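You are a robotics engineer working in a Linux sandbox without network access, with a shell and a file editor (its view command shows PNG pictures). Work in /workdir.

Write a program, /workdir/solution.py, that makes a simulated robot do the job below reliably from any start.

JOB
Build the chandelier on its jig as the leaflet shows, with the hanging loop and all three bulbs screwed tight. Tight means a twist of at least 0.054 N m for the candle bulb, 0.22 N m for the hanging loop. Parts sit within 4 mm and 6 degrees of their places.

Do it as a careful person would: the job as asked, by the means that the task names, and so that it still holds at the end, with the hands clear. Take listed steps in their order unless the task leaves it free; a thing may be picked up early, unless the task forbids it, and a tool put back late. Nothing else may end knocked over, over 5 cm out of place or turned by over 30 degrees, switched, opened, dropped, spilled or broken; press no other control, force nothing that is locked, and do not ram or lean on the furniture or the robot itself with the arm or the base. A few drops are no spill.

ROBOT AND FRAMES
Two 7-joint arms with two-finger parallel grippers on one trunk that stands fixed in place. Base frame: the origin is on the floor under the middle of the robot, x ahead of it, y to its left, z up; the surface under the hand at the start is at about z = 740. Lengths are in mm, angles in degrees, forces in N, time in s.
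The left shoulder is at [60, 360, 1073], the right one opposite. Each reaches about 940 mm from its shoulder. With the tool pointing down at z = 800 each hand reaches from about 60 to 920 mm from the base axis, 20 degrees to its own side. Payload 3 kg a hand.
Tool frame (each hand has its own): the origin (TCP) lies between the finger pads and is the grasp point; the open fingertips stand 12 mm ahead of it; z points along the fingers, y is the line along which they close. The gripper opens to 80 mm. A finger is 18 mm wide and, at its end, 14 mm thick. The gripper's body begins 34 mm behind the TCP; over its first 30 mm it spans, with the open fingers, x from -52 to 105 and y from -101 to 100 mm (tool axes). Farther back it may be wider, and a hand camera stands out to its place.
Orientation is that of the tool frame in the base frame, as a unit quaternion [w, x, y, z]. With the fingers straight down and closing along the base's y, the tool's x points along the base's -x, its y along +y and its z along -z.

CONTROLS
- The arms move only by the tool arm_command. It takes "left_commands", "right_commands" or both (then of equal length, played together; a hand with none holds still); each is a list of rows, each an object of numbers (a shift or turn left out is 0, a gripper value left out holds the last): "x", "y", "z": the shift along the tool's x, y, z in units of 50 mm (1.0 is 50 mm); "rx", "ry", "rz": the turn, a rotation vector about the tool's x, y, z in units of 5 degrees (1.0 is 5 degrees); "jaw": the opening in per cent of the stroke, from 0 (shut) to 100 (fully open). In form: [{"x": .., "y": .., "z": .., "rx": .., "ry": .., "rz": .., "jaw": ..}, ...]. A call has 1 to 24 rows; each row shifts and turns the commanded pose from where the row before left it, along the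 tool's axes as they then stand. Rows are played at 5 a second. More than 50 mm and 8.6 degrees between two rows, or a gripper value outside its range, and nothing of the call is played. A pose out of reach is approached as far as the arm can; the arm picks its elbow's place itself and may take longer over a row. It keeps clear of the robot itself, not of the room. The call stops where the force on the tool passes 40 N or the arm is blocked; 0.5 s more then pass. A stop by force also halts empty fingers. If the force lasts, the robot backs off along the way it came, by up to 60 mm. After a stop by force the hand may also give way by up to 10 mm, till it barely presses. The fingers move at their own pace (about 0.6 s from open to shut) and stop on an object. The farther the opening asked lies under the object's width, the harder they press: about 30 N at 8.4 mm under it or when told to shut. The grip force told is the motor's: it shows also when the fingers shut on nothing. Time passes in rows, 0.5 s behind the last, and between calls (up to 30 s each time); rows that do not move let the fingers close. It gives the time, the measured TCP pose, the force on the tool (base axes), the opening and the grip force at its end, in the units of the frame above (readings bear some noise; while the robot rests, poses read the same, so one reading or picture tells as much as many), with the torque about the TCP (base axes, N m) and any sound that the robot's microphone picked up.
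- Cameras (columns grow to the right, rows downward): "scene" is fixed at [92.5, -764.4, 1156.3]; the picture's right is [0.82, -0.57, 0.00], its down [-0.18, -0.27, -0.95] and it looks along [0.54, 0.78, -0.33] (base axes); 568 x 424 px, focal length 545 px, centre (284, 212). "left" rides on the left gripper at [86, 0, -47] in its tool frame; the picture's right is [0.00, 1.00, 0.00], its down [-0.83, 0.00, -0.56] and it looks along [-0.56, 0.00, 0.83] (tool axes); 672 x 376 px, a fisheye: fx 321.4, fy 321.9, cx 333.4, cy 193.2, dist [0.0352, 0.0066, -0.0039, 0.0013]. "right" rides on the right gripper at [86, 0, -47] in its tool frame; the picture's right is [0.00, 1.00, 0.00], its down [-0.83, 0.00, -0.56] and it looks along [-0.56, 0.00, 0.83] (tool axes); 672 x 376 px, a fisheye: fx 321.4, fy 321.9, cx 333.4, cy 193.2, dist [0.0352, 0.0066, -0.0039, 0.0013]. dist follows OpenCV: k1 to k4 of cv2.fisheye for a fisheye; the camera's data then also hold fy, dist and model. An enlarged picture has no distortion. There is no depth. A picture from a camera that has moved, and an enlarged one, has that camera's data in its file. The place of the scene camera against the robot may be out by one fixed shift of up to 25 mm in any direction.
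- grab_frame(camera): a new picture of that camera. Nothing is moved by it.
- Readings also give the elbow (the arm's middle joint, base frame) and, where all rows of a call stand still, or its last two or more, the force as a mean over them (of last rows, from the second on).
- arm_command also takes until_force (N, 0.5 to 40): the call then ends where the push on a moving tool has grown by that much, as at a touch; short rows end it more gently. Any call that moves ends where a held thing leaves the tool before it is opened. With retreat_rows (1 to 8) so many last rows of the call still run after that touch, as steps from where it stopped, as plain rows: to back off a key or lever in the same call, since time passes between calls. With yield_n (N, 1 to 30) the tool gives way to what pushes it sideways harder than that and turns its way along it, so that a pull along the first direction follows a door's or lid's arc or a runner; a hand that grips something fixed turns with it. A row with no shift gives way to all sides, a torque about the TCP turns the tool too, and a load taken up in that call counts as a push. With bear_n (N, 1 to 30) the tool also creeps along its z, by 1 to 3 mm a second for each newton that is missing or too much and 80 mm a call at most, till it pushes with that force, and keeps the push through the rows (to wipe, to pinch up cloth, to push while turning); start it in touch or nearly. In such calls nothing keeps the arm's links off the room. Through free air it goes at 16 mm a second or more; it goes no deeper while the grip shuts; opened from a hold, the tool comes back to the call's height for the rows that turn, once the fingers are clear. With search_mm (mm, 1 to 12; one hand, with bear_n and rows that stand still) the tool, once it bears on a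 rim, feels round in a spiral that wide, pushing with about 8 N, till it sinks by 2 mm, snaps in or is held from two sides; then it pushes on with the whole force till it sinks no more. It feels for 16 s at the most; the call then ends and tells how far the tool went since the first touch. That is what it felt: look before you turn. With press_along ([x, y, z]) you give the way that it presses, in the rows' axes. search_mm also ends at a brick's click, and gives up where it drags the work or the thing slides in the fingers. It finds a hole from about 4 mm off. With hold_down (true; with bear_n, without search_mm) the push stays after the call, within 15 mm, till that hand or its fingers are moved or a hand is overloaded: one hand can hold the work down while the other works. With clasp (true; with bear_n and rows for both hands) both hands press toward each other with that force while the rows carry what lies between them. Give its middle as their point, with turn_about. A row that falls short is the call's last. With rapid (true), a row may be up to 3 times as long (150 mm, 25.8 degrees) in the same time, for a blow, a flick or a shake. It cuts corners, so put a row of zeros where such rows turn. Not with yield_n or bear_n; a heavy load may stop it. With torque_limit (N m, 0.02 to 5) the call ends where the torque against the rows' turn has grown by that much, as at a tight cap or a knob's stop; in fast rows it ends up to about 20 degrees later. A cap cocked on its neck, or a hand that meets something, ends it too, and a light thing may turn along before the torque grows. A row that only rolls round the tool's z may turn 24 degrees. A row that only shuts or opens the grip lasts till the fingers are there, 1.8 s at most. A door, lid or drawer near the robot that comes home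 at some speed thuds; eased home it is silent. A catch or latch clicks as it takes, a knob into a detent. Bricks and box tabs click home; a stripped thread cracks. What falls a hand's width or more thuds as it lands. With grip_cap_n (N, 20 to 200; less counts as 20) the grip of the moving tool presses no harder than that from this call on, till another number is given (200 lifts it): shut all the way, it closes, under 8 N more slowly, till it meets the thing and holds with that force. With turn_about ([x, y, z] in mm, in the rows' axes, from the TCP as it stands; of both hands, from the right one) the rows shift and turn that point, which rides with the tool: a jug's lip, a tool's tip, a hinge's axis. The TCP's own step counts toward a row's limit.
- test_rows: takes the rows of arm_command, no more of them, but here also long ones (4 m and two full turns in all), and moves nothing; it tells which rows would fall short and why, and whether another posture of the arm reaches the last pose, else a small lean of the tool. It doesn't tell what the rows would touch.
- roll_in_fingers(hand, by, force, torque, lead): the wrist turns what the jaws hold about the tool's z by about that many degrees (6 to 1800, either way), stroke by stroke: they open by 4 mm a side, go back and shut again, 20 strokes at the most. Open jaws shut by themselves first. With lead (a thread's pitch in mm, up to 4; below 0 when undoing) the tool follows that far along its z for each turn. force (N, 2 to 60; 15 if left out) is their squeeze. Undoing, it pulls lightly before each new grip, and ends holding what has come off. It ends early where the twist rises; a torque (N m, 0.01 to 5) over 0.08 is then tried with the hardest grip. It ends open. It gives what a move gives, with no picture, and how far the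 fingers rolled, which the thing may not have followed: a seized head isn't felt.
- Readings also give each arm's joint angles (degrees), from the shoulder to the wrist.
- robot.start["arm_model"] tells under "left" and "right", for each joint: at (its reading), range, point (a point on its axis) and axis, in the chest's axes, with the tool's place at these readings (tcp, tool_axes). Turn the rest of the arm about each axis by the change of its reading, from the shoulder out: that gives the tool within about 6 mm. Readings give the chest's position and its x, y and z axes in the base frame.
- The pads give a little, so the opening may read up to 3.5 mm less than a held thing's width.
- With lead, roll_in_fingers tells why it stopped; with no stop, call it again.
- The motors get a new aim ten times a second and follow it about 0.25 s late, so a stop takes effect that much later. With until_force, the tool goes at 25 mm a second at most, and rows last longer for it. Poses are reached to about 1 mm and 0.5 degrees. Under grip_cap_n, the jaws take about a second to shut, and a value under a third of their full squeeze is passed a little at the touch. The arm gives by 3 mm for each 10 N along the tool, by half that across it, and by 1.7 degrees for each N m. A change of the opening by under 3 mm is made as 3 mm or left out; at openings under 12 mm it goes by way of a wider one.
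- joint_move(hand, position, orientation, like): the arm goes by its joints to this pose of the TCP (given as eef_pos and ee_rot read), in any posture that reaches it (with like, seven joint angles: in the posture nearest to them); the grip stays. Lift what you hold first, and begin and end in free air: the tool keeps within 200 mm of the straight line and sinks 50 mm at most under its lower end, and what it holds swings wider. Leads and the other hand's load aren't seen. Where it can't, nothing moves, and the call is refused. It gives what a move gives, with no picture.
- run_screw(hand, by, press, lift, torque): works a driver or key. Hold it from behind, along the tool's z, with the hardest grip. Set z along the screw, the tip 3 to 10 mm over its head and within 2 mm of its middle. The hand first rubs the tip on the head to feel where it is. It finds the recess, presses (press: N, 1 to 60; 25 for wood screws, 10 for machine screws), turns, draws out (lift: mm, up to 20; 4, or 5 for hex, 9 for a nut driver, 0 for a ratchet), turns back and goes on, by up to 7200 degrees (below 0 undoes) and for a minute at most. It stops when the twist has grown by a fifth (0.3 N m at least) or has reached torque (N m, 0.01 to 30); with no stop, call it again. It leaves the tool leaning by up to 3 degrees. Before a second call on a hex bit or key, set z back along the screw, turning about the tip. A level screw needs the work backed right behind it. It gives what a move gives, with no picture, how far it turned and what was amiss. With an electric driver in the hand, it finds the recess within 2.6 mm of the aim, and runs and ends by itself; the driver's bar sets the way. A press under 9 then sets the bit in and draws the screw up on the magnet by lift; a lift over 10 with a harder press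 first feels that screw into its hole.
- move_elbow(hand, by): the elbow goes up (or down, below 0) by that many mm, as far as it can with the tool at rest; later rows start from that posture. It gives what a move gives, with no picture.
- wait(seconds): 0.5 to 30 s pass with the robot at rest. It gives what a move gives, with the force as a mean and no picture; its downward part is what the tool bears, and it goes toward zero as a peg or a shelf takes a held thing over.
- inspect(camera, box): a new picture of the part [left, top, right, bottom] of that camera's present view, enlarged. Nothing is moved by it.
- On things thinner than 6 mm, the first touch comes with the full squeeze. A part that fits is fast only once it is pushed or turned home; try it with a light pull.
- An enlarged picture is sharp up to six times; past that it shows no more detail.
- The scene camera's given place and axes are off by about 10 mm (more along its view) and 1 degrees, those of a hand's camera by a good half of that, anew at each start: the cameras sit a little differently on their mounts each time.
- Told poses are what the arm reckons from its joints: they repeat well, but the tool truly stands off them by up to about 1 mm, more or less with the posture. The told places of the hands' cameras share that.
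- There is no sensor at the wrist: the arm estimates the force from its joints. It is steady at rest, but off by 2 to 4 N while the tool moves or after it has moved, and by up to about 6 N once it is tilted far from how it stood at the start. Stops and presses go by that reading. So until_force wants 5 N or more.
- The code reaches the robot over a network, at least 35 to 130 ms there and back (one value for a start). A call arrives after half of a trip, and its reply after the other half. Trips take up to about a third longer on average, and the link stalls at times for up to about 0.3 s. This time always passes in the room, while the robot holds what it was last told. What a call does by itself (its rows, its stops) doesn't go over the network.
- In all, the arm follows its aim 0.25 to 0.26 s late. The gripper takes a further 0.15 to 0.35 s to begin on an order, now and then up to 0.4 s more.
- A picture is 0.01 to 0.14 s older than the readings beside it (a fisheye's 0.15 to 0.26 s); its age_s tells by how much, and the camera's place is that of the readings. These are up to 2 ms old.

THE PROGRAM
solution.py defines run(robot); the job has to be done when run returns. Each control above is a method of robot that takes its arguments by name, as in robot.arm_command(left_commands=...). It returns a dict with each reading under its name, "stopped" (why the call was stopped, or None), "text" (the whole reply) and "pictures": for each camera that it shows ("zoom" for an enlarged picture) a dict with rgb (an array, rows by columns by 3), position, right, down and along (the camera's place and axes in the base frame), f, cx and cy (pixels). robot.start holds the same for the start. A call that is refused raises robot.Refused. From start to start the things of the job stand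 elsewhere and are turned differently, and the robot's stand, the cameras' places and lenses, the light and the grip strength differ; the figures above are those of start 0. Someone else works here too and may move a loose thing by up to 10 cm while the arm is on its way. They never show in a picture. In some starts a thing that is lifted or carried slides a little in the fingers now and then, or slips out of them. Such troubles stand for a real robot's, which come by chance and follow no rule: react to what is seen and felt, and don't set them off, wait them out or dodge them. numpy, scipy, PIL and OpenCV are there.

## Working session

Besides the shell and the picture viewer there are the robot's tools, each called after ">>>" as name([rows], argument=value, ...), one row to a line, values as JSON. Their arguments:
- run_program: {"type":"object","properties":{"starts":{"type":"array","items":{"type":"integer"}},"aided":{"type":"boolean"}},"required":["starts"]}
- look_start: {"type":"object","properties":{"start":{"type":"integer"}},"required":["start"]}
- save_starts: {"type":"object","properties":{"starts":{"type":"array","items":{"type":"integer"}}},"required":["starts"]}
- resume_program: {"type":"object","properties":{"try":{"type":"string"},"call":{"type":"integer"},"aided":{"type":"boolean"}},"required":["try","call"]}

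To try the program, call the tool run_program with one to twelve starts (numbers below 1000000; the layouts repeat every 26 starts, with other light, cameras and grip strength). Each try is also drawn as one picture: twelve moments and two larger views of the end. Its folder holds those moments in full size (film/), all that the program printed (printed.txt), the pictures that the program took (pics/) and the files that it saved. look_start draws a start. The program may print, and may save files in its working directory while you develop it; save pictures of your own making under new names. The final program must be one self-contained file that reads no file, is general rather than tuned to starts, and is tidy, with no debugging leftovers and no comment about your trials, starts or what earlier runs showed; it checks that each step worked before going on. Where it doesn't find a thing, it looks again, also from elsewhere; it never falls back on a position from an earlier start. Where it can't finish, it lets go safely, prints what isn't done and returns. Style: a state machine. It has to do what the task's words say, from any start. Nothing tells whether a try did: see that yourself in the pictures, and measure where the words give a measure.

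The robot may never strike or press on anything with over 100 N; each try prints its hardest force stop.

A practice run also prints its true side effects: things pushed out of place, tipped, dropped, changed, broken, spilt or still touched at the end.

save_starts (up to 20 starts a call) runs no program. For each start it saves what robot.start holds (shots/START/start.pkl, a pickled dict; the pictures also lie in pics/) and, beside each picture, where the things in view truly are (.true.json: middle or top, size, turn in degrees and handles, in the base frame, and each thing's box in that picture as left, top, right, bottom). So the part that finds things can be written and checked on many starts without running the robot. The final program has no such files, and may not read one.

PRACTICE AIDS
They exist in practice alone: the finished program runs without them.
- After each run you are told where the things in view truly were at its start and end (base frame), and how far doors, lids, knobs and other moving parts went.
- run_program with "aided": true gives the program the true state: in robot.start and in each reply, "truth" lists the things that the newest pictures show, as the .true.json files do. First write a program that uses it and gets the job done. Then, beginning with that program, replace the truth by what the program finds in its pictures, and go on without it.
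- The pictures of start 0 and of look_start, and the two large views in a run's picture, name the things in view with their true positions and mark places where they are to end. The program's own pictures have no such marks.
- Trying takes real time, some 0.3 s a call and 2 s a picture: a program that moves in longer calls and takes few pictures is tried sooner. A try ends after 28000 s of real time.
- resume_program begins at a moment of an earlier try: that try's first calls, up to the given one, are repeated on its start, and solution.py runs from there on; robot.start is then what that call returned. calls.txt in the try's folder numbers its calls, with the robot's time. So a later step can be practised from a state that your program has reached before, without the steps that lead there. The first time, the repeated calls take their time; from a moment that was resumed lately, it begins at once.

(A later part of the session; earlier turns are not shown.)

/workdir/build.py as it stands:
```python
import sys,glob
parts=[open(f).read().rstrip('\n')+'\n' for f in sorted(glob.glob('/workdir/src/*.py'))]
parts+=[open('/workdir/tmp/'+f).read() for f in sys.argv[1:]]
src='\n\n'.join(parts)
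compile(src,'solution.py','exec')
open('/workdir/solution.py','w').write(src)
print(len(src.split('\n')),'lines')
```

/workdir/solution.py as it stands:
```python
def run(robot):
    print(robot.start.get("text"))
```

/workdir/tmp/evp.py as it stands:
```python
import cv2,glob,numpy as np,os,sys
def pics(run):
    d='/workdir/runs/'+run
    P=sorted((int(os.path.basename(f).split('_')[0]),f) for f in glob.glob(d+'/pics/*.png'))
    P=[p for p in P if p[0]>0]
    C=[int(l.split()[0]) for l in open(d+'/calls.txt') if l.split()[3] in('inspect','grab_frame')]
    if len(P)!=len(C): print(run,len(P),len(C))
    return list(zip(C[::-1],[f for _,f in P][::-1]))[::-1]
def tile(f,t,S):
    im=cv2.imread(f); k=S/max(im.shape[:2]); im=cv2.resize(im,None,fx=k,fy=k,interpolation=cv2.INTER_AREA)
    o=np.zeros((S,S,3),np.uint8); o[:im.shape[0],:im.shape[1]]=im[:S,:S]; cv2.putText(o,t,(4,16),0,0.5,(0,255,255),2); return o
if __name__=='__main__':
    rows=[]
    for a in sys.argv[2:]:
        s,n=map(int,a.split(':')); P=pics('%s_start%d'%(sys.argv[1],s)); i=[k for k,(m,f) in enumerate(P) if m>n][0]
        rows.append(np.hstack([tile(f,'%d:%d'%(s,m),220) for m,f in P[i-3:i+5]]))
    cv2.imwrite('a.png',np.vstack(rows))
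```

View /workdir/tmp/a.png

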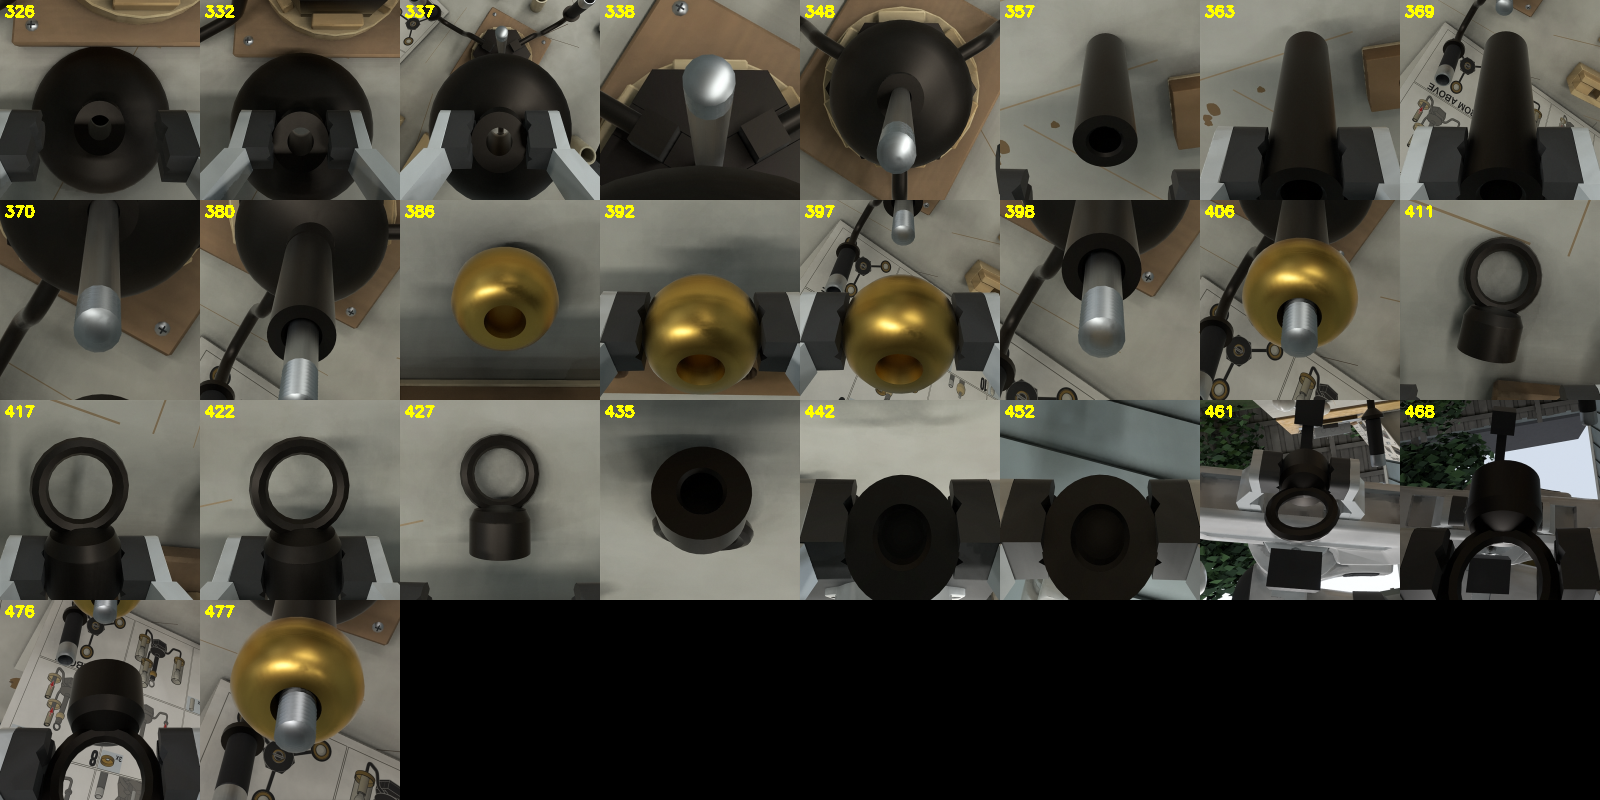

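>>> resume_program(try="050_start262", call=438)

```text
start 262: the program ran to its end; ended at 700 s after 0 calls; force stops 1, the hardest at 40 N; side effects: none; picture: runs/054_start262/film.png
truly, at the start (base frame, mm): chandelier arm middle [617.0, 160.0, 803.0], turned -180.0 degrees; brass cup middle [574.0, 418.0, 747.0], turned 115.0 degrees; candle sleeve middle [552.0, -172.0, 765.0], turned 64.0 degrees; glass shade middle [707.0, -182.0, 795.0], turned -17.0 degrees; chandelier arm middle [617.0, 230.0, 803.0], turned -180.0 degrees; brass cup middle [475.0, 128.0, 747.0], turned -108.0 degrees; candle sleeve middle [375.0, 14.0, 765.0], turned 95.0 degrees; glass shade middle [750.0, -287.0, 795.0], turned -92.0 degrees; chandelier arm middle [617.0, 300.0, 803.0], turned -180.0 degrees; brass cup middle [457.0, 340.0, 747.0], turned -73.0 degrees; candle sleeve middle [435.0, 203.0, 765.0], turned -180.0 degrees; glass shade middle [713.0, -473.0, 795.0], turned 175.0 degrees; hub cover middle [454.0, -28.0, 755.0], turned -17.0 degrees; stem column middle [538.0, -457.0, 777.0], turned -28.0 degrees; brass collar middle [508.0, -353.0, 752.0], turned 23.0 degrees; candle bulb middle [639.0, -44.0, 757.0], turned -147.0 degrees
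truly, at the end (base frame, mm): chandelier arm middle [638.0, -50.0, 818.0], turned 0.0 degrees; brass cup middle [574.0, 418.0, 747.0], turned 115.0 degrees; candle sleeve middle [552.0, -172.0, 765.0], turned 64.0 degrees; glass shade middle [674.0, -379.0, 795.0], turned -67.0 degrees; chandelier arm middle [521.0, -117.0, 818.0], turned -120.0 degrees; brass cup middle [475.0, 128.0, 747.0], turned -108.0 degrees; candle sleeve middle [375.0, 14.0, 765.0], turned 95.0 degrees; glass shade middle [750.0, -287.0, 795.0], turned -92.0 degrees; chandelier arm middle [521.0, 17.0, 818.0], turned 120.0 degrees; brass cup middle [457.0, 340.0, 747.0], turned -73.0 degrees; candle sleeve middle [435.0, 203.0, 765.0], turned -180.0 degrees; glass shade middle [713.0, -473.0, 795.0], turned 175.0 degrees; hub cover middle [560.0, -50.0, 827.0], turned -77.0 degrees; stem column middle [560.0, -50.0, 880.0], turned 15.0 degrees; brass collar middle [559.0, -51.0, 929.0], turned 52.0 degrees; candle bulb middle [400.0, -203.0, 757.0], turned -61.0 degrees
time: 700.0
left_eef_pos: [399.8, 419.9, 1079.8]
left_ee_rot: [0.0, -0.001, 1.0, 0.002]
left_force: [1.0, -1.5, 1.5]
left_moment: [0.07, 0.22, -0.01]
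left_grip_width: 35.4
left_finger_force: 0.2
left_joint angles: [-12.7, -37.3, 2.6, 152.3, 1.5, 65.0, -11.2]
left_elbow: [-61.9, 329.0, 1374.2]
right_eef_pos: [490.8, -406.1, 754.1]
right_ee_rot: [-0.005, 0.994, -0.034, -0.107]
right_force: [0.1, -0.1, 0.0]
right_moment: [0.19, -0.13, -0.16]
right_grip_width: 43.8
right_finger_force: 0.0
right_joint angles: [-7.2, 25.3, 0.9, 139.3, -1.5, 27.7, -181.0]
right_elbow: [268.1, -385.1, 1322.9]
right joints allow a turn about the tool's z of: [340.0, -70.0]
chest position: [0.1, -0.0, 1073.1]
chest axes: [[1.0, 0.0, 0.0], [0.0, 1.0, 0.0], [0.0, 0.0, 1.0]]
stops so far: 1, the hardest at 40 N
stopped in row 8 (right hand): the force on the tool passed its limit at 40 N (the readings are from after the stop); the commanded pose is now the measured one
```

```bash
cd /workdir; python3 build.py; cmp solution.py runs/050_start262/solution.py && echo "tidy restored, identical to the tested file"
```

```text
2884 lines
tidy restored, identical to the tested file
```

>>> run_program(starts=[304,306,309,311], aided=false)

```text
start 304: the program ran to its end; ended at 2506 s after 1675 calls; force stops 0; side effects: none; picture: runs/055_start304/film.png
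truly, at the start (base frame, mm): chandelier arm middle [667.0, 160.0, 803.0], turned -180.0 degrees; brass cup middle [668.0, 59.0, 747.0], turned 68.0 degrees; candle sleeve middle [419.0, 186.0, 765.0], turned -175.0 degrees; glass shade middle [467.0, -114.0, 795.0], turned -146.0 degrees; chandelier arm middle [667.0, 230.0, 803.0], turned -180.0 degrees; brass cup middle [459.0, 257.0, 747.0], turned 2.0 degrees; candle sleeve middle [538.0, 171.0, 765.0], turned -112.0 degrees; glass shade middle [764.0, -96.0, 795.0], turned -90.0 degrees; chandelier arm middle [667.0, 300.0, 803.0], turned -180.0 degrees; brass cup middle [540.0, 427.0, 747.0], turned 27.0 degrees; candle sleeve middle [454.0, 49.0, 765.0], turned -94.0 degrees; glass shade middle [618.0, -498.0, 795.0], turned -106.0 degrees; hub cover middle [747.0, -265.0, 755.0], turned -2.0 degrees; stem column middle [554.0, -478.0, 777.0], turned -75.0 degrees; brass collar middle [532.0, -375.0, 752.0], turned -104.0 degrees; candle bulb middle [748.0, -19.0, 756.0], turned -133.0 degrees
truly, at the end (base frame, mm): chandelier arm middle [687.0, -49.0, 818.0], turned 0.0 degrees; brass cup middle [549.0, 58.0, 824.0], turned 71.0 degrees; candle sleeve middle [735.0, -49.0, 846.0], turned 179.0 degrees; glass shade middle [549.0, -158.0, 877.0], turned 64.0 degrees; chandelier arm middle [572.0, -117.0, 819.0], turned -120.0 degrees; brass cup middle [549.0, -158.0, 825.0], turned 15.0 degrees; candle sleeve middle [549.0, -158.0, 847.0], turned -161.0 degrees; glass shade middle [549.0, 57.0, 876.0], turned 22.0 degrees; chandelier arm middle [572.0, 17.0, 818.0], turned 120.0 degrees; brass cup middle [735.0, -49.0, 824.0], turned 89.0 degrees; candle sleeve middle [549.0, 59.0, 846.0], turned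 -152.0 degrees; glass shade middle [735.0, -48.0, 876.0], turned 105.0 degrees; hub cover middle [610.0, -49.0, 827.0], turned -150.0 degrees; stem column middle [610.0, -50.0, 879.0], turned 177.0 degrees; brass collar middle [610.0, -50.0, 929.0], turned -85.0 degrees; candle bulb middle [735.0, -49.0, 891.0], turned -121.0 degrees
The chandelier is built.

start 306: the program ran to its end; ended at 2269 s after 1521 calls; force stops 0; side effects: none; picture: runs/055_start306/film.png
truly, at the start (base frame, mm): chandelier arm middle [617.0, 210.0, 803.0], turned -180.0 degrees; brass cup middle [402.0, -48.0, 747.0], turned -117.0 degrees; candle sleeve middle [466.0, 317.0, 765.0], turned 106.0 degrees; glass shade middle [678.0, 109.0, 795.0], turned 152.0 degrees; chandelier arm middle [617.0, 280.0, 803.0], turned -180.0 degrees; brass cup middle [387.0, 135.0, 747.0], turned 178.0 degrees; candle sleeve middle [467.0, 232.0, 765.0], turned 107.0 degrees; glass shade middle [699.0, -240.0, 795.0], turned -138.0 degrees; chandelier arm middle [617.0, 350.0, 803.0], turned -180.0 degrees; brass cup middle [400.0, 353.0, 747.0], turned -172.0 degrees; candle sleeve middle [465.0, 120.0, 765.0], turned -108.0 degrees; glass shade middle [669.0, -478.0, 795.0], turned 14.0 degrees; hub cover middle [451.0, -267.0, 755.0], turned -62.0 degrees; stem column middle [885.0, -241.0, 777.0], turned 21.0 degrees; brass collar middle [586.0, -131.0, 752.0], turned 173.0 degrees; candle bulb middle [413.0, -137.0, 757.0], turned 154.0 degrees
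truly, at the end (base frame, mm): chandelier arm middle [521.0, -67.0, 818.0], turned -120.0 degrees; brass cup middle [498.0, -107.0, 824.0], turned -155.0 degrees; candle sleeve middle [497.0, -108.0, 846.0], turned 50.0 degrees; glass shade middle [497.0, -108.0, 876.0], turned 12.0 degrees; chandelier arm middle [521.0, 67.0, 819.0], turned 120.0 degrees; brass cup middle [684.0, 1.0, 824.0], turned 98.0 degrees; candle sleeve middle [684.0, 1.0, 846.0], turned 147.0 degrees; glass shade middle [685.0, 1.0, 876.0], turned 61.0 degrees; chandelier arm middle [637.0, 0.0, 818.0], turned 0.0 degrees; brass cup middle [497.0, 108.0, 825.0], turned 1.0 degrees; candle sleeve middle [497.0, 108.0, 847.0], turned -84.0 degrees; glass shade middle [496.0, 108.0, 877.0], turned 25.0 degrees; hub cover middle [560.0, 0.0, 827.0], turned 96.0 degrees; stem column middle [560.0, 0.0, 879.0], turned 164.0 degrees; brass collar middle [560.0, 0.0, 929.0], turned 54.0 degrees; candle bulb middle [498.0, 108.0, 892.0], turned -32.0 degrees
The chandelier is built.

start 309: the program ran to its end; ended at 2458 s after 1628 calls; force stops 0; side effects: none; picture: runs/055_start309/film.png
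truly, at the start (base frame, mm): chandelier arm middle [667.0, 210.0, 803.0], turned -180.0 degrees; brass cup middle [538.0, 108.0, 747.0], turned 41.0 degrees; candle sleeve middle [719.0, -6.0, 765.0], turned -116.0 degrees; glass shade middle [693.0, 121.0, 795.0], turned 5.0 degrees; chandelier arm middle [667.0, 280.0, 803.0], turned -180.0 degrees; brass cup middle [446.0, 292.0, 747.0], turned 95.0 degrees; candle sleeve middle [709.0, 47.0, 765.0], turned -77.0 degrees; glass shade middle [516.0, -134.0, 795.0], turned 173.0 degrees; chandelier arm middle [667.0, 350.0, 803.0], turned -180.0 degrees; brass cup middle [548.0, 218.0, 747.0], turned 121.0 degrees; candle sleeve middle [522.0, 324.0, 765.0], turned -125.0 degrees; glass shade middle [563.0, -458.0, 795.0], turned -117.0 degrees; hub cover middle [507.0, -263.0, 755.0], turned -116.0 degrees; stem column middle [736.0, -341.0, 777.0], turned 83.0 degrees; brass collar middle [639.0, -146.0, 752.0], turned -1.0 degrees; candle bulb middle [822.0, -256.0, 757.0], turned -39.0 degrees
truly, at the end (base frame, mm): chandelier arm middle [571.0, -66.0, 818.0], turned -120.0 degrees; brass cup middle [548.0, -108.0, 824.0], turned 59.0 degrees; candle sleeve middle [549.0, 109.0, 846.0], turned 25.0 degrees; glass shade middle [547.0, -109.0, 876.0], turned -66.0 degrees; chandelier arm middle [571.0, 68.0, 818.0], turned 120.0 degrees; brass cup middle [549.0, 109.0, 824.0], turned 175.0 degrees; candle sleeve middle [733.0, 0.0, 848.0], turned -147.0 degrees; glass shade middle [548.0, 108.0, 876.0], turned -138.0 degrees; chandelier arm middle [686.0, 0.0, 819.0], turned 0.0 degrees; brass cup middle [733.0, 0.0, 825.0], turned -129.0 degrees; candle sleeve middle [546.0, -108.0, 847.0], turned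 145.0 degrees; glass shade middle [734.0, 1.0, 877.0], turned 83.0 degrees; hub cover middle [609.0, 0.0, 827.0], turned -54.0 degrees; stem column middle [609.0, 0.0, 879.0], turned -119.0 degrees; brass collar middle [609.0, 0.0, 929.0], turned -83.0 degrees; candle bulb middle [733.0, -1.0, 893.0], turned -105.0 degrees
The chandelier is built.

start 311: the program ran to its end; ended at 2532 s after 1597 calls; force stops 7, the hardest at 54 N; side effects: none; picture: runs/055_start311/film.png
truly, at the start (base frame, mm): chandelier arm middle [617.0, 160.0, 803.0], turned -180.0 degrees; brass cup middle [466.0, 300.0, 747.0], turned -85.0 degrees; candle sleeve middle [384.0, -169.0, 765.0], turned 6.0 degrees; glass shade middle [682.0, -411.0, 795.0], turned 88.0 degrees; chandelier arm middle [617.0, 230.0, 803.0], turned -180.0 degrees; brass cup middle [560.0, 422.0, 747.0], turned 168.0 degrees; candle sleeve middle [717.0, 43.0, 765.0], turned -70.0 degrees; glass shade middle [715.0, -67.0, 795.0], turned 123.0 degrees; chandelier arm middle [617.0, 300.0, 803.0], turned -180.0 degrees; brass cup middle [442.0, 200.0, 747.0], turned -94.0 degrees; candle sleeve middle [470.0, 27.0, 765.0], turned 120.0 degrees; glass shade middle [465.0, -399.0, 795.0], turned -137.0 degrees; hub cover middle [693.0, -291.0, 755.0], turned 89.0 degrees; stem column middle [404.0, -243.0, 777.0], turned -66.0 degrees; brass collar middle [540.0, -505.0, 752.0], turned 61.0 degrees; candle bulb middle [397.0, -493.0, 757.0], turned -111.0 degrees
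truly, at the end (base frame, mm): chandelier arm middle [521.0, -117.0, 818.0], turned -120.0 degrees; brass cup middle [499.0, 58.0, 825.0], turned -153.0 degrees; candle sleeve middle [497.0, -158.0, 846.0], turned -61.0 degrees; glass shade middle [498.0, -157.0, 876.0], turned 149.0 degrees; chandelier arm middle [522.0, 17.0, 819.0], turned 119.0 degrees; brass cup middle [498.0, -157.0, 824.0], turned 119.0 degrees; candle sleeve middle [498.0, 58.0, 847.0], turned -137.0 degrees; glass shade middle [684.0, -49.0, 875.0], turned -45.0 degrees; chandelier arm middle [637.0, -50.0, 818.0], turned 0.0 degrees; brass cup middle [684.0, -49.0, 823.0], turned 138.0 degrees; candle sleeve middle [684.0, -50.0, 846.0], turned 141.0 degrees; glass shade middle [499.0, 57.0, 877.0], turned -55.0 degrees; hub cover middle [560.0, -50.0, 827.0], turned 79.0 degrees; stem column middle [559.0, -50.0, 879.0], turned 32.0 degrees; brass collar middle [559.0, -50.0, 929.0], turned 106.0 degrees; candle bulb middle [499.0, 58.0, 892.0], turned -97.0 degrees
The chandelier is built.
```

```bash
cd /workdir/tmp; python3 - <<'E'
import glob
for d in sorted(glob.glob('/workdir/runs/055_start*')):
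    C=[l.split() for l in open(d+'/calls.txt')]
    w=[int(c[0]) for c in C if c[3]=='wait']; g=[int(c[0]) for c in C if c[3]=='grab_frame']
    print(d[-3:],'waits',[x for x in w if x>182],'\n     frames',[x for x in g if x>175])
C=[l.split() for l in open('/workdir/runs/055_start311/calls.txt')]
a=[c[3] for c in C]; t=[float(c[1]) for c in C]
ia=[i for i,x in enumerate(a) if x=='inspect']
for x,x2 in zip(ia,ia[1:]):
    if x>170 and (x2-x>1): print(x+1,' '.join('%s%.1f'%(a[m][0],t[m]-t[m-1]) for m in range(x+1,x2))[:150])
E
python3 - <<'E'
from evp import *
P=[p for p in pics('055_start311') if 175<p[0]]
ims=[tile(f,str(m),130) for m,f in P]
while len(ims)%14: ims.append(0*ims[0])
cv2.imwrite('a.png',np.vstack([np.hstack(ims[i:i+14]) for i in range(0,len(ims),14)]))
E
```

```text
304 waits [463, 468, 474, 480, 488, 490] 
     frames [469, 475, 481, 489]
306 waits [] 
     frames []
309 waits [389, 394, 400, 405, 410, 412, 1434, 1439, 1444, 1450, 1456, 1458] 
     frames [395, 401, 406, 411, 1440, 1445, 1451, 1457]
311 waits [370, 384, 390, 396, 402, 404, 699, 704, 709, 714, 721, 723, 916, 918, 920, 927, 932, 936, 940, 944, 949, 955, 967, 971, 976, 982, 989, 991] 
     frames [385, 391, 397, 403, 705, 710, 715, 722, 895, 905, 961, 972, 977, 983, 990, 1124, 1131, 1147]
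193 a1.0 a0.9 a2.0 a1.8 a1.2
199 t0.4 a3.7 j1.1 a1.8
204 a2.2 a1.2 a1.3 a1.6
209 a1.4 a1.2 t0.2 a4.6 j1.3 a1.9
216 a1.0 a0.9 a2.2 a1.7 a1.3
222 t0.5 a4.8 a1.8
226 a2.3 a1.3 a1.2 a1.7
231 t0.8 a4.1 j1.0 a1.8 a1.6 t0.3 a3.7 j1.3 j0.9 a1.9
242 a1.1 a0.9 a2.0 a1.2 a1.3
248 t0.7 a5.3 j1.3 j0.9 a2.1 j1.0 a2.0
257 a1.0 a1.0 a0.8 a0.9 a2.8 a1.7 a1.6
265 a1.5 a0.9 t0.1 a3.2 a1.9
271 a1.1 a0.9 a2.0 a1.2 a1.3
277 t0.6 a4.8 j0.9 a2.0
283 a1.1 a0.9 a0.9 a0.9 a2.8 a1.1 a1.6
291 a1.5 a0.8 t0.2 a4.4 a1.9
297 a1.1 a0.9 a2.0 a1.3 a1.3
303 t0.6 a3.7 j1.0 a2.0
309 a1.0 a1.0 a0.8 a0.9 a3.1 a1.2 a1.6
317 t0.9 a5.2 a1.9 a1.2 t0.2 a4.9 j1.3 a1.8
326 a1.0 a0.9 a1.5 a1.7 a1.3
332 t0.4 a4.4 j1.3 a1.8
338 a1.5 a0.9 a0.9 a0.9 a5.4 a5.4 a1.2 a1.1 a2.6
348 t0.7 a3.7 j1.4 j0.9 a2.0 j1.2 a1.9 a1.0 t0.2 a4.6 j1.3 j1.0 a2.5 j1.0 a1.9
364 a0.9 a0.9 a1.8 a1.3 a1.2 w1.2 t0.2 a5.4 a1.5 j1.2 j1.0 a1.9 t0.1 a2.7 j1.4 j0.9 a1.4 j1.0 a1.8 w1.1 g0.1 t0.3 a3.2 j1.0 a1.8 w1.2 g0.1 t0.2 a5.1 j1.1 
417 a1.0 a0.9 a1.8 a1.2 a1.2
423 t0.3 a4.3 j1.4 a1.8
429 a1.1 a0.9 a0.9 a0.8 a5.4 a5.0 a1.1 a1.8
438 t0.5 a5.1 j1.3 a1.8 a1.3 t0.1 a3.0 a1.9
447 a1.0 a0.8 a2.1 a1.2 a1.3
453 t0.4 a3.9 j1.3 j0.9 a2.0 j1.0 a1.9
462 a0.9 a1.0 a0.8 a0.9 a4.2 a1.2 a1.8
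470 a1.4 t0.2 a4.6 j1.4 a1.8
476 a1.0 a0.8 a2.3 a1.7 a1.2
482 a1.5 t0.5 a3.8 j1.2 j1.0 a1.6 j1.2 a1.8
491 t0.3 a2.7 j1.3 j0.9 a2.2 j1.1 a1.9 a1.2
500 a1.3 a0.9 a2.2 a1.3 a1.2 a1.6
507 t0.3 a4.9 a1.9 t0.1 a5.1 j1.1 a1.8
516 a0.9 a0.9 a0.9 a0.8 a1.6 t0.1 a0.8 a4.7 a1.2 a3.4 a0.9 a1.4 a0.8 a5.9 a4.6 a1.7 a5.4 a0.9 a0.8 a1.5 a0.8 a5.6 a1.8 a1.2 a5.5 a0.8 a1.0 a1.2 a0.8 a5.8 
644 t1.0 a5.2 j1.1 a1.9 a1.2 t0.2 a2.7 j1.3 j0.9 a4.8 j1.3 j0.9 a1.8
658 a1.0 a0.9 a1.6 a1.8 a1.2
664 t0.4 a5.4 j1.3 j0.9 a1.9
671 a1.2 a1.0 a0.8 a0.8 a4.9 a1.2 a1.8
679 t0.7 a5.0 j1.3 j1.0 a1.0 a1.8 a1.3 t0.3 a3.2 a1.9
690 a1.0 a0.9 a1.6 a1.8 a1.2
696 t0.4 a3.9 w1.1 t0.2 a2.4 j1.4 a1.8 w1.1 g0.2 t0.2 a3.2 a1.9 w1.1 g0.1 t0.2 a5.1 a1.8 w1.2 g0.1 t0.2 a5.5 a1.7 j0.9 a1.9 w1.2 g0.1 w1.7 t0.6 a4.7 j1.2 
735 a1.0 a0.9 a1.6 a1.5 a1.4
741 t0.5 a4.6 a1.9
746 a1.1 a1.1 a0.8 a0.8 a4.9 a1.2 a1.9
754 t0.6 a5.5 a1.4 j1.1 a1.8 a1.6 t0.2 a3.0 j1.2 a1.8
765 a0.9 a0.9 a1.5 a2.1 a1.2
771 t0.4 a4.0 j1.3 a1.8
777 a1.2 a1.0 a0.9 a0.8 a5.3 a1.0 a1.9
785 t0.8 a4.0 j1.3 j0.9 a1.8 a1.3 t0.2 a2.6 j1.4 j0.9 a3.0 j1.3 j0.9 a1.5 a1.8
801 a1.0 a0.8 a2.2 a1.9 a1.3
807 t0.4 a4.6 j1.1 a1.8
813 a1.0 a0.9 a0.9 a0.8 a5.6 a1.0 a1.6
821 t0.6 a5.0 j1.3 j1.0 a1.2 a1.8 a1.3 t0.2 a2.6 j1.3 j0.9 a3.7 j1.3 a1.8
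836 a1.0 a0.8 a2.1 a1.7 a1.3
842 t0.3 a3.7 j1.0 a1.9
848 a0.9 a1.0 a0.8 a0.8 a5.3 a1.2 a1.6
856 a1.1 t0.2 a4.4 j1.1 a1.8
862 a1.0 a0.8 a2.0 a1.8 a1.2
868 t0.3 a3.9 j1.0 a1.8
874 a0.9 a1.0 a0.8 a0.9 a5.5 a1.1 a1.6
882 a1.6 t0.1 a5.5 a0.8 a1.8
888 a1.0 a0.9 a2.0 a1.3 a1.2
894 g0.3 a3.4 t0.5 a2.4 j1.2 j1.0 a1.8 j1.0 a1.8
904 g0.2 t2.2 t0.2 t0.1 t0.2 t0.2 t0.2 t0.2 t0.1 t0.2 t0.1 w1.2 a0.8 w1.2 a0.8 w1.2 t3.9 a5.5 a1.2 j1.4 j0.9 a1.8 w1.1 t4.0 a2.5 j1.0 a2.0 w1.1 t3.9 a1.8 
960 g0.2 a2.1 a1.1 a1.0 a1.4
966 w1.3 t0.1 a2.9 a1.8 w1.2 g0.1 t0.2 a3.2 a1.8 w1.2 g0.1 t0.2 a5.0 j0.9 a1.8 w1.2 g0.1 t0.2 a5.5 a1.6 j1.2 a1.9 w1.1 g0.1 w2.5 a1.2 t0.2 a5.4 a1.8 a1.9
997 a1.3 a0.8 a2.3 a1.2 a1.2
1003 a0.9 t0.5 a4.0 j1.1 a1.9
1009 t0.2 a4.2 j1.2 a1.9 a1.2
1015 a1.1 a1.0 a3.5 a1.7 a1.2 a1.7
1022 t0.3 a4.3 a1.8 t0.2 a4.0 j1.3 j1.2 a1.8
1032 a1.1 a0.9 a0.9 a0.9 a1.6 t0.1 a0.9 a3.6 a1.7 a4.2 a0.8 a1.8 a0.8 a4.4 a1.2 a4.9 a0.8 a1.2 a0.9 a4.8 a1.5 a4.9 a0.9 a1.7 a0.9 a4.4 a1.7 a4.8 a0.8 a1.4 
1108 a1.7 t0.2 a2.6 j1.3 j1.0 a2.2 j1.1 a1.8
1117 a1.0 a0.9 a2.0 a1.3 a1.2
1123 g0.2 a3.7 t0.6 a4.7 j1.2 a1.8
1130 g0.2 t2.4 a4.1 j1.3 j0.9 a1.8 a1.2
1139 a1.8 a1.0 a2.4 a1.7 a1.3 a1.6
1146 g0.2 t1.3 a4.9 a1.8 t0.2 a3.6 a1.8
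1155 a0.9 a1.0 a0.9 a0.9 a1.6 t0.2 a0.8 a3.6 a2.3 a4.2 a0.9 a1.7 a0.8 a4.7 a1.2 a5.2 a0.9 a1.5 a0.8 a4.7 a2.0 a5.3 a0.8 a1.7 a0.9 a4.6 a1.2 a5.3 a0.8 a1.9 
1213 t0.5 a5.5 a0.8 j1.3 j1.0 a1.8 a1.4 t0.2 a3.2 j1.2 a1.8
1225 a1.5 a0.8 a2.0 a1.3 a1.2
1231 a0.9 t0.6 a5.4 a0.9 j1.3 j0.9 a1.8
1239 t0.3 a3.0 j1.2 j1.0 a1.6 a1.9 a1.2
1247 a1.1 a0.9 a2.4 a1.8 a1.2 a1.6
1254 t0.3 a4.8 a1.9 t0.2 a4.0 a1.9
1262 a1.0 a0.9 a0.9 a0.8 a1.5 t0.1 a0.9 a3.6 a1.0 a4.1 a0.8 a1.7 a0.9 a3.6 a1.4 a4.0 a0.8 a1.8 a0.9 a3.7 a1.2 a4.1 a0.8 a1.7 a0.9 a4.8 a1.6 a4.2 a0.8 a1.2 
1339 t0.5 a4.1 j1.3 a1.8 a1.3 t0.2 a4.2 j1.4 j0.9 a1.8 a1.8
1351 a3.9 a0.9 a1.7 a0.9 a0.9 a0.8 a0.8 a0.9 a0.8 a1.6 a1.9 a0.9 t0.2 a4.4 j1.3 j0.9 a1.8
1369 a3.9 a0.9 a1.7 a0.8 a0.9 a0.8 a0.8 a0.9 a0.8 a1.6 a1.9 a0.9 t0.2 a3.0 j1.2 a1.9
1386 a3.9 a0.8 a1.8 a0.9 a0.9 a0.9 a0.8 a0.8 a0.8 a1.7 a1.8 a0.9 t0.2 a4.5 j1.3 a1.9
1403 a3.9 a0.8 a1.8 a0.8 a0.8 a1.3 a1.8 a0.9 t0.2 a4.8 j1.2 a1.8
1416 a3.9 a0.8 a1.8 a0.8 a1.6 a1.7 a1.9 a0.9 t0.2 a3.0 j1.1 a1.8
1429 a1.6 t0.3 a4.5 j1.4 j0.9 a1.8
1436 a1.6 t0.2 a4.6 j1.2 a1.9
1442 a2.2 t0.1 a4.5 j1.3 j1.0 a1.2 a1.9
1450 a1.0 a0.9 a2.2 a1.7 a1.3
1456 t0.4 a4.1 j1.3 j1.2 a1.7 j1.0 a1.9
1465 a1.1 a0.9 a1.0 a0.8 a5.4 a5.1 a1.1 a1.6
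1474 a1.2 t0.2 a3.8 j1.4 j0.9 a3.0 j1.3 a1.8
1483 a1.0 a0.9 a2.2 a1.8 a1.2
1489 t0.5 a4.0 j1.3 a1.8
1495 a1.0 a1.0 a0.8 a0.9 a5.6 a4.9 a1.0 a1.6
1504 a1.1 t0.2 a3.3 j1.1 a1.8
1510 a1.0 a0.9 a2.2 a1.8 a1.2
1516 t0.4 a5.5 j1.1 a1.9
1522 a0.9 a1.0 a0.9 a0.8 a5.4 a5.0 a1.3 a1.6
1531 a1.1 t0.2 a4.5 j1.2 a1.8
1537 a3.5 a0.8 a1.8 a0.8 a0.8 a1.3 a1.6 a0.9 t0.2 a4.5 j1.3 a1.8
1550 a3.4 a0.9 a1.9 a0.9 a0.8 a1.0 a1.7 t0.2 a3.7 j1.3 j1.0 a1.0 a1.9 a1.2 t0.2 a3.1 j1.3 j0.9 a1.6 j1.2 a1.9
1572 t0.7 a4.0 j1.3 j0.9 a1.9 a0.8 t0.2 a5.5 a0.8 j1.4 a1.8
1584 a1.3 t0.2 a4.6 j1.4 a1.8
```

View /workdir/tmp/a.png

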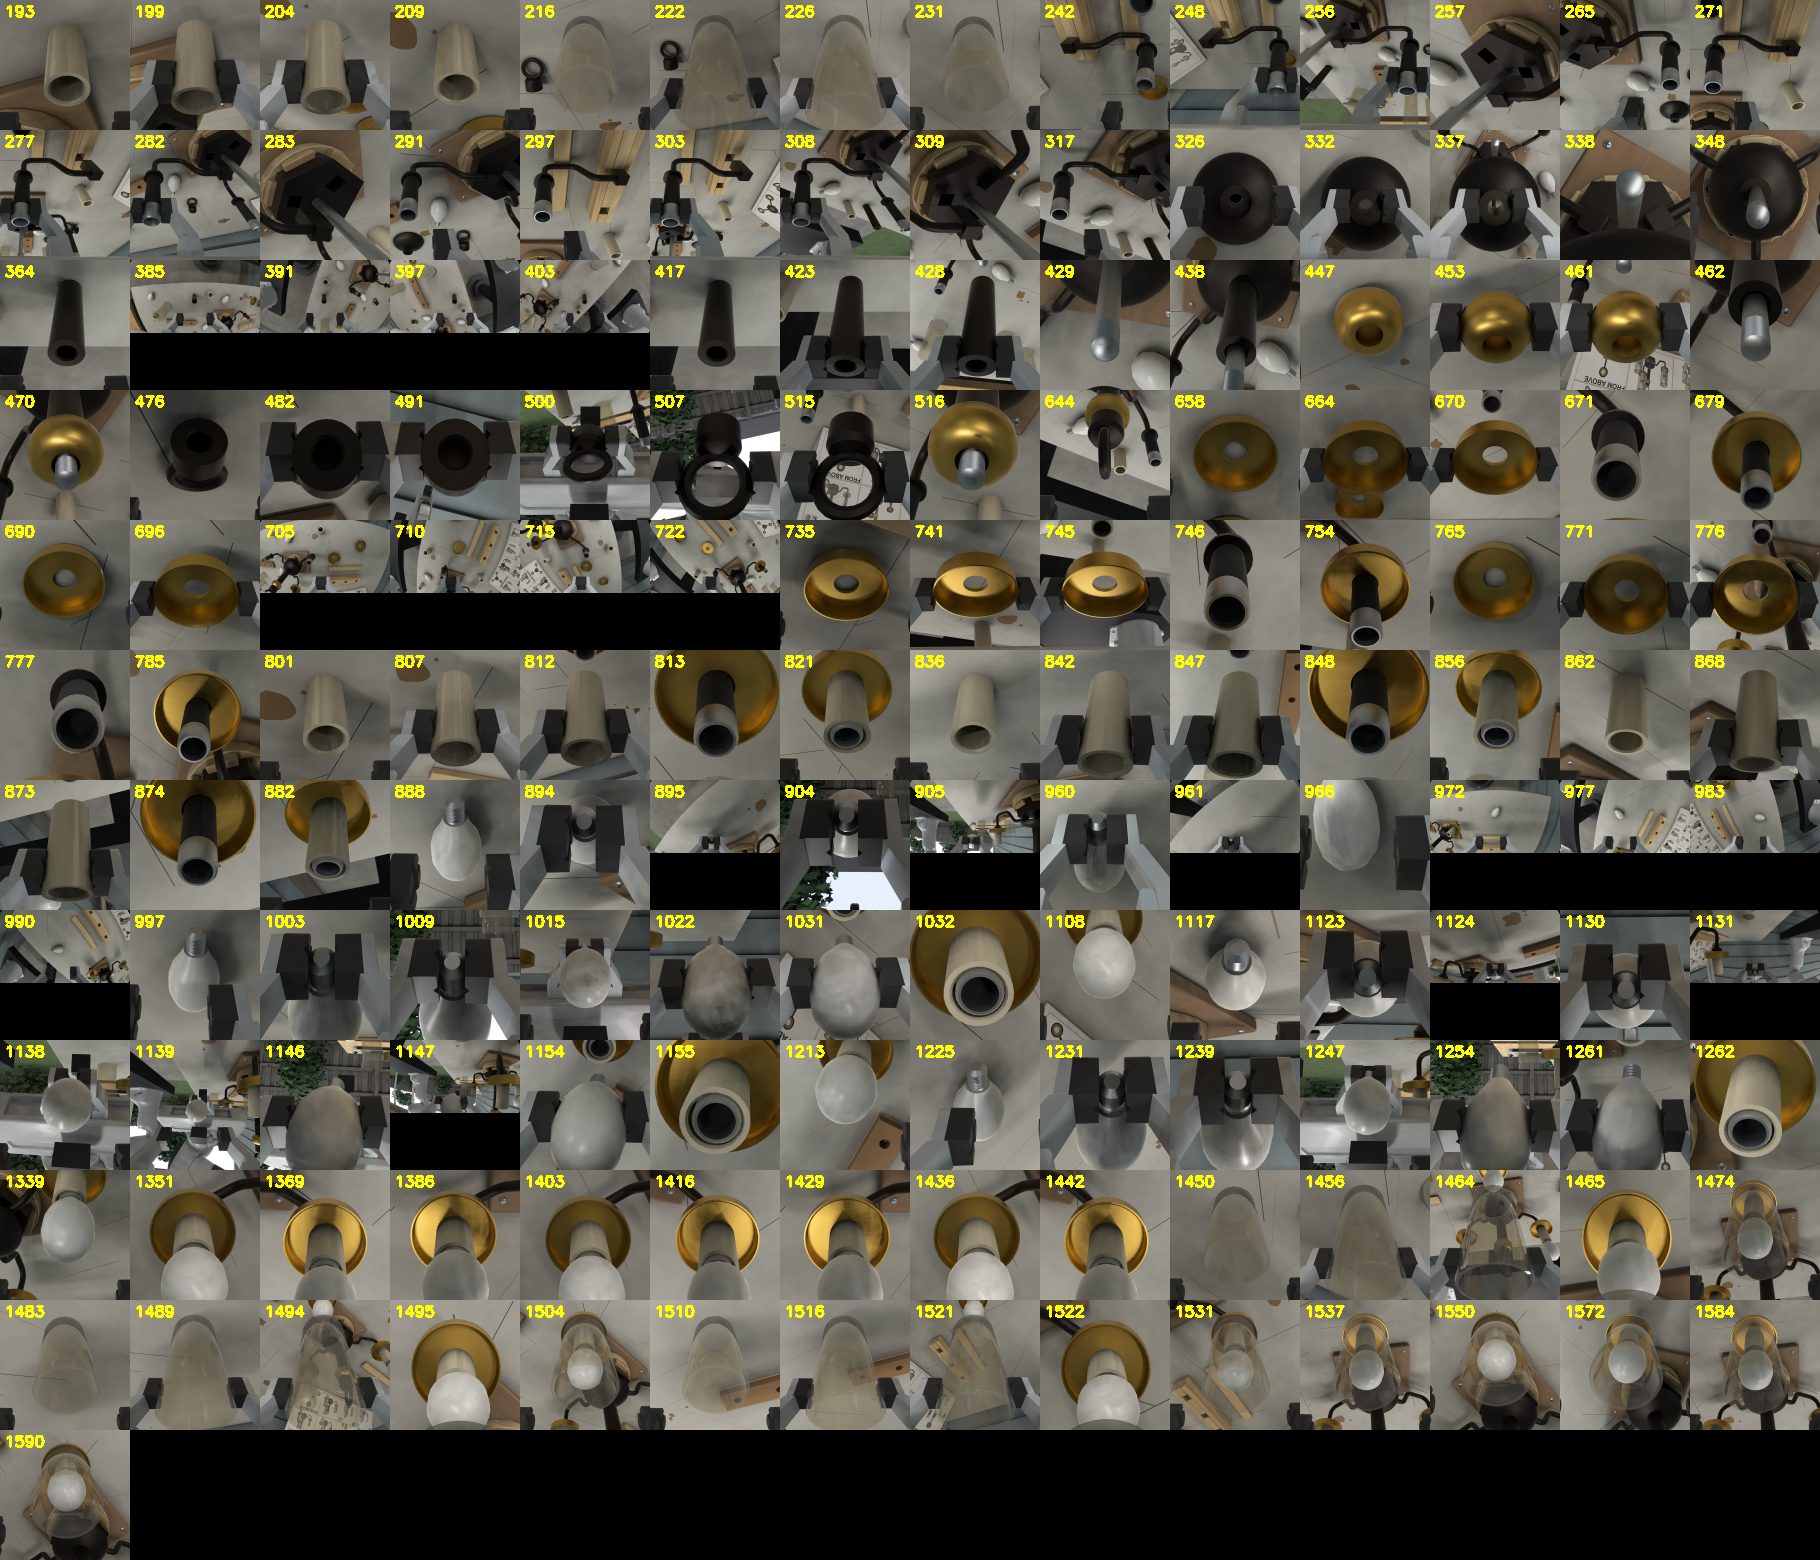

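```bash
cd /workdir/tmp; sed -n '904,966p' ../runs/055_start311/calls.txt | awk '{printf "%s %s %s; ",$1,$2,$4}'; python3 - <<'E'
from evp import *
import json
P=[p for p in pics('055_start311') if 885<p[0]<1004]
ims=[tile(f,str(m),330) for m,f in P if m not in(977,983,990)]
while len(ims)%5: ims.append(0*ims[0])
cv2.imwrite('a.png',np.vstack([np.hstack(ims[i:i+5]) for i in range(0,len(ims),5)]))
E
python3 evp.py 055 304:463 309:389 309:1434 >/dev/null; cp a.png b.png; python3 - <<'E'
from evp import *
P=[p for p in pics('055_start311') if 885<p[0]<1004]
ims=[tile(f,str(m),330) for m,f in P if m not in(977,983,990)]
while len(ims)%5: ims.append(0*ims[0])
cv2.imwrite('a.png',np.vstack([np.hstack(ims[i:i+5]) for i in range(0,len(ims),5)]))
E
cd ..; cat > solution.py <<'E'
def run(robot):
    print(robot.start.get("text"))
E
```

```text
904 1422.3 inspect; 905 1422.5 grab_frame; 906 1424.7 test_rows; 907 1424.9 test_rows; 908 1425.0 test_rows; 909 1425.2 test_rows; 910 1425.4 test_rows; 911 1425.6 test_rows; 912 1425.8 test_rows; 913 1425.9 test_rows; 914 1426.1 test_rows; 915 1426.2 test_rows; 916 1427.4 wait; 917 1428.2 arm_command; 918 1429.4 wait; 919 1430.2 arm_command; 920 1431.4 wait; 921 1435.3 test_rows; 922 1440.8 arm_command; 923 1442.0 arm_command; 924 1443.4 joint_move; 925 1444.3 joint_move; 926 1446.1 arm_command; 927 1447.2 wait; 928 1451.2 test_rows; 929 1453.7 arm_command; 930 1454.7 joint_move; 931 1456.7 arm_command; 932 1457.8 wait; 933 1461.7 test_rows; 934 1463.5 arm_command; 935 1465.6 arm_command; 936 1466.7 wait; 937 1470.7 test_rows; 938 1472.8 arm_command; 939 1474.5 arm_command; 940 1475.7 wait; 941 1479.9 test_rows; 942 1482.2 arm_command; 943 1483.9 arm_command; 944 1485.1 wait; 945 1489.1 test_rows; 946 1491.1 arm_command; 947 1492.0 joint_move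; 948 1493.8 arm_command; 949 1495.0 wait; 950 1499.1 test_rows; 951 1501.7 arm_command; 952 1502.7 joint_move; 953 1504.5 arm_command; 954 1505.5 arm_command; 955 1506.6 wait; 956 1510.7 test_rows; 957 1513.5 arm_command; 958 1514.6 joint_move; 959 1516.5 arm_command; 960 1516.6 inspect; 961 1516.8 grab_frame; 962 1518.9 arm_command; 963 1520.0 arm_command; 964 1521.0 arm_command; 965 1522.4 arm_command; 966 1522.5 inspect; 
```

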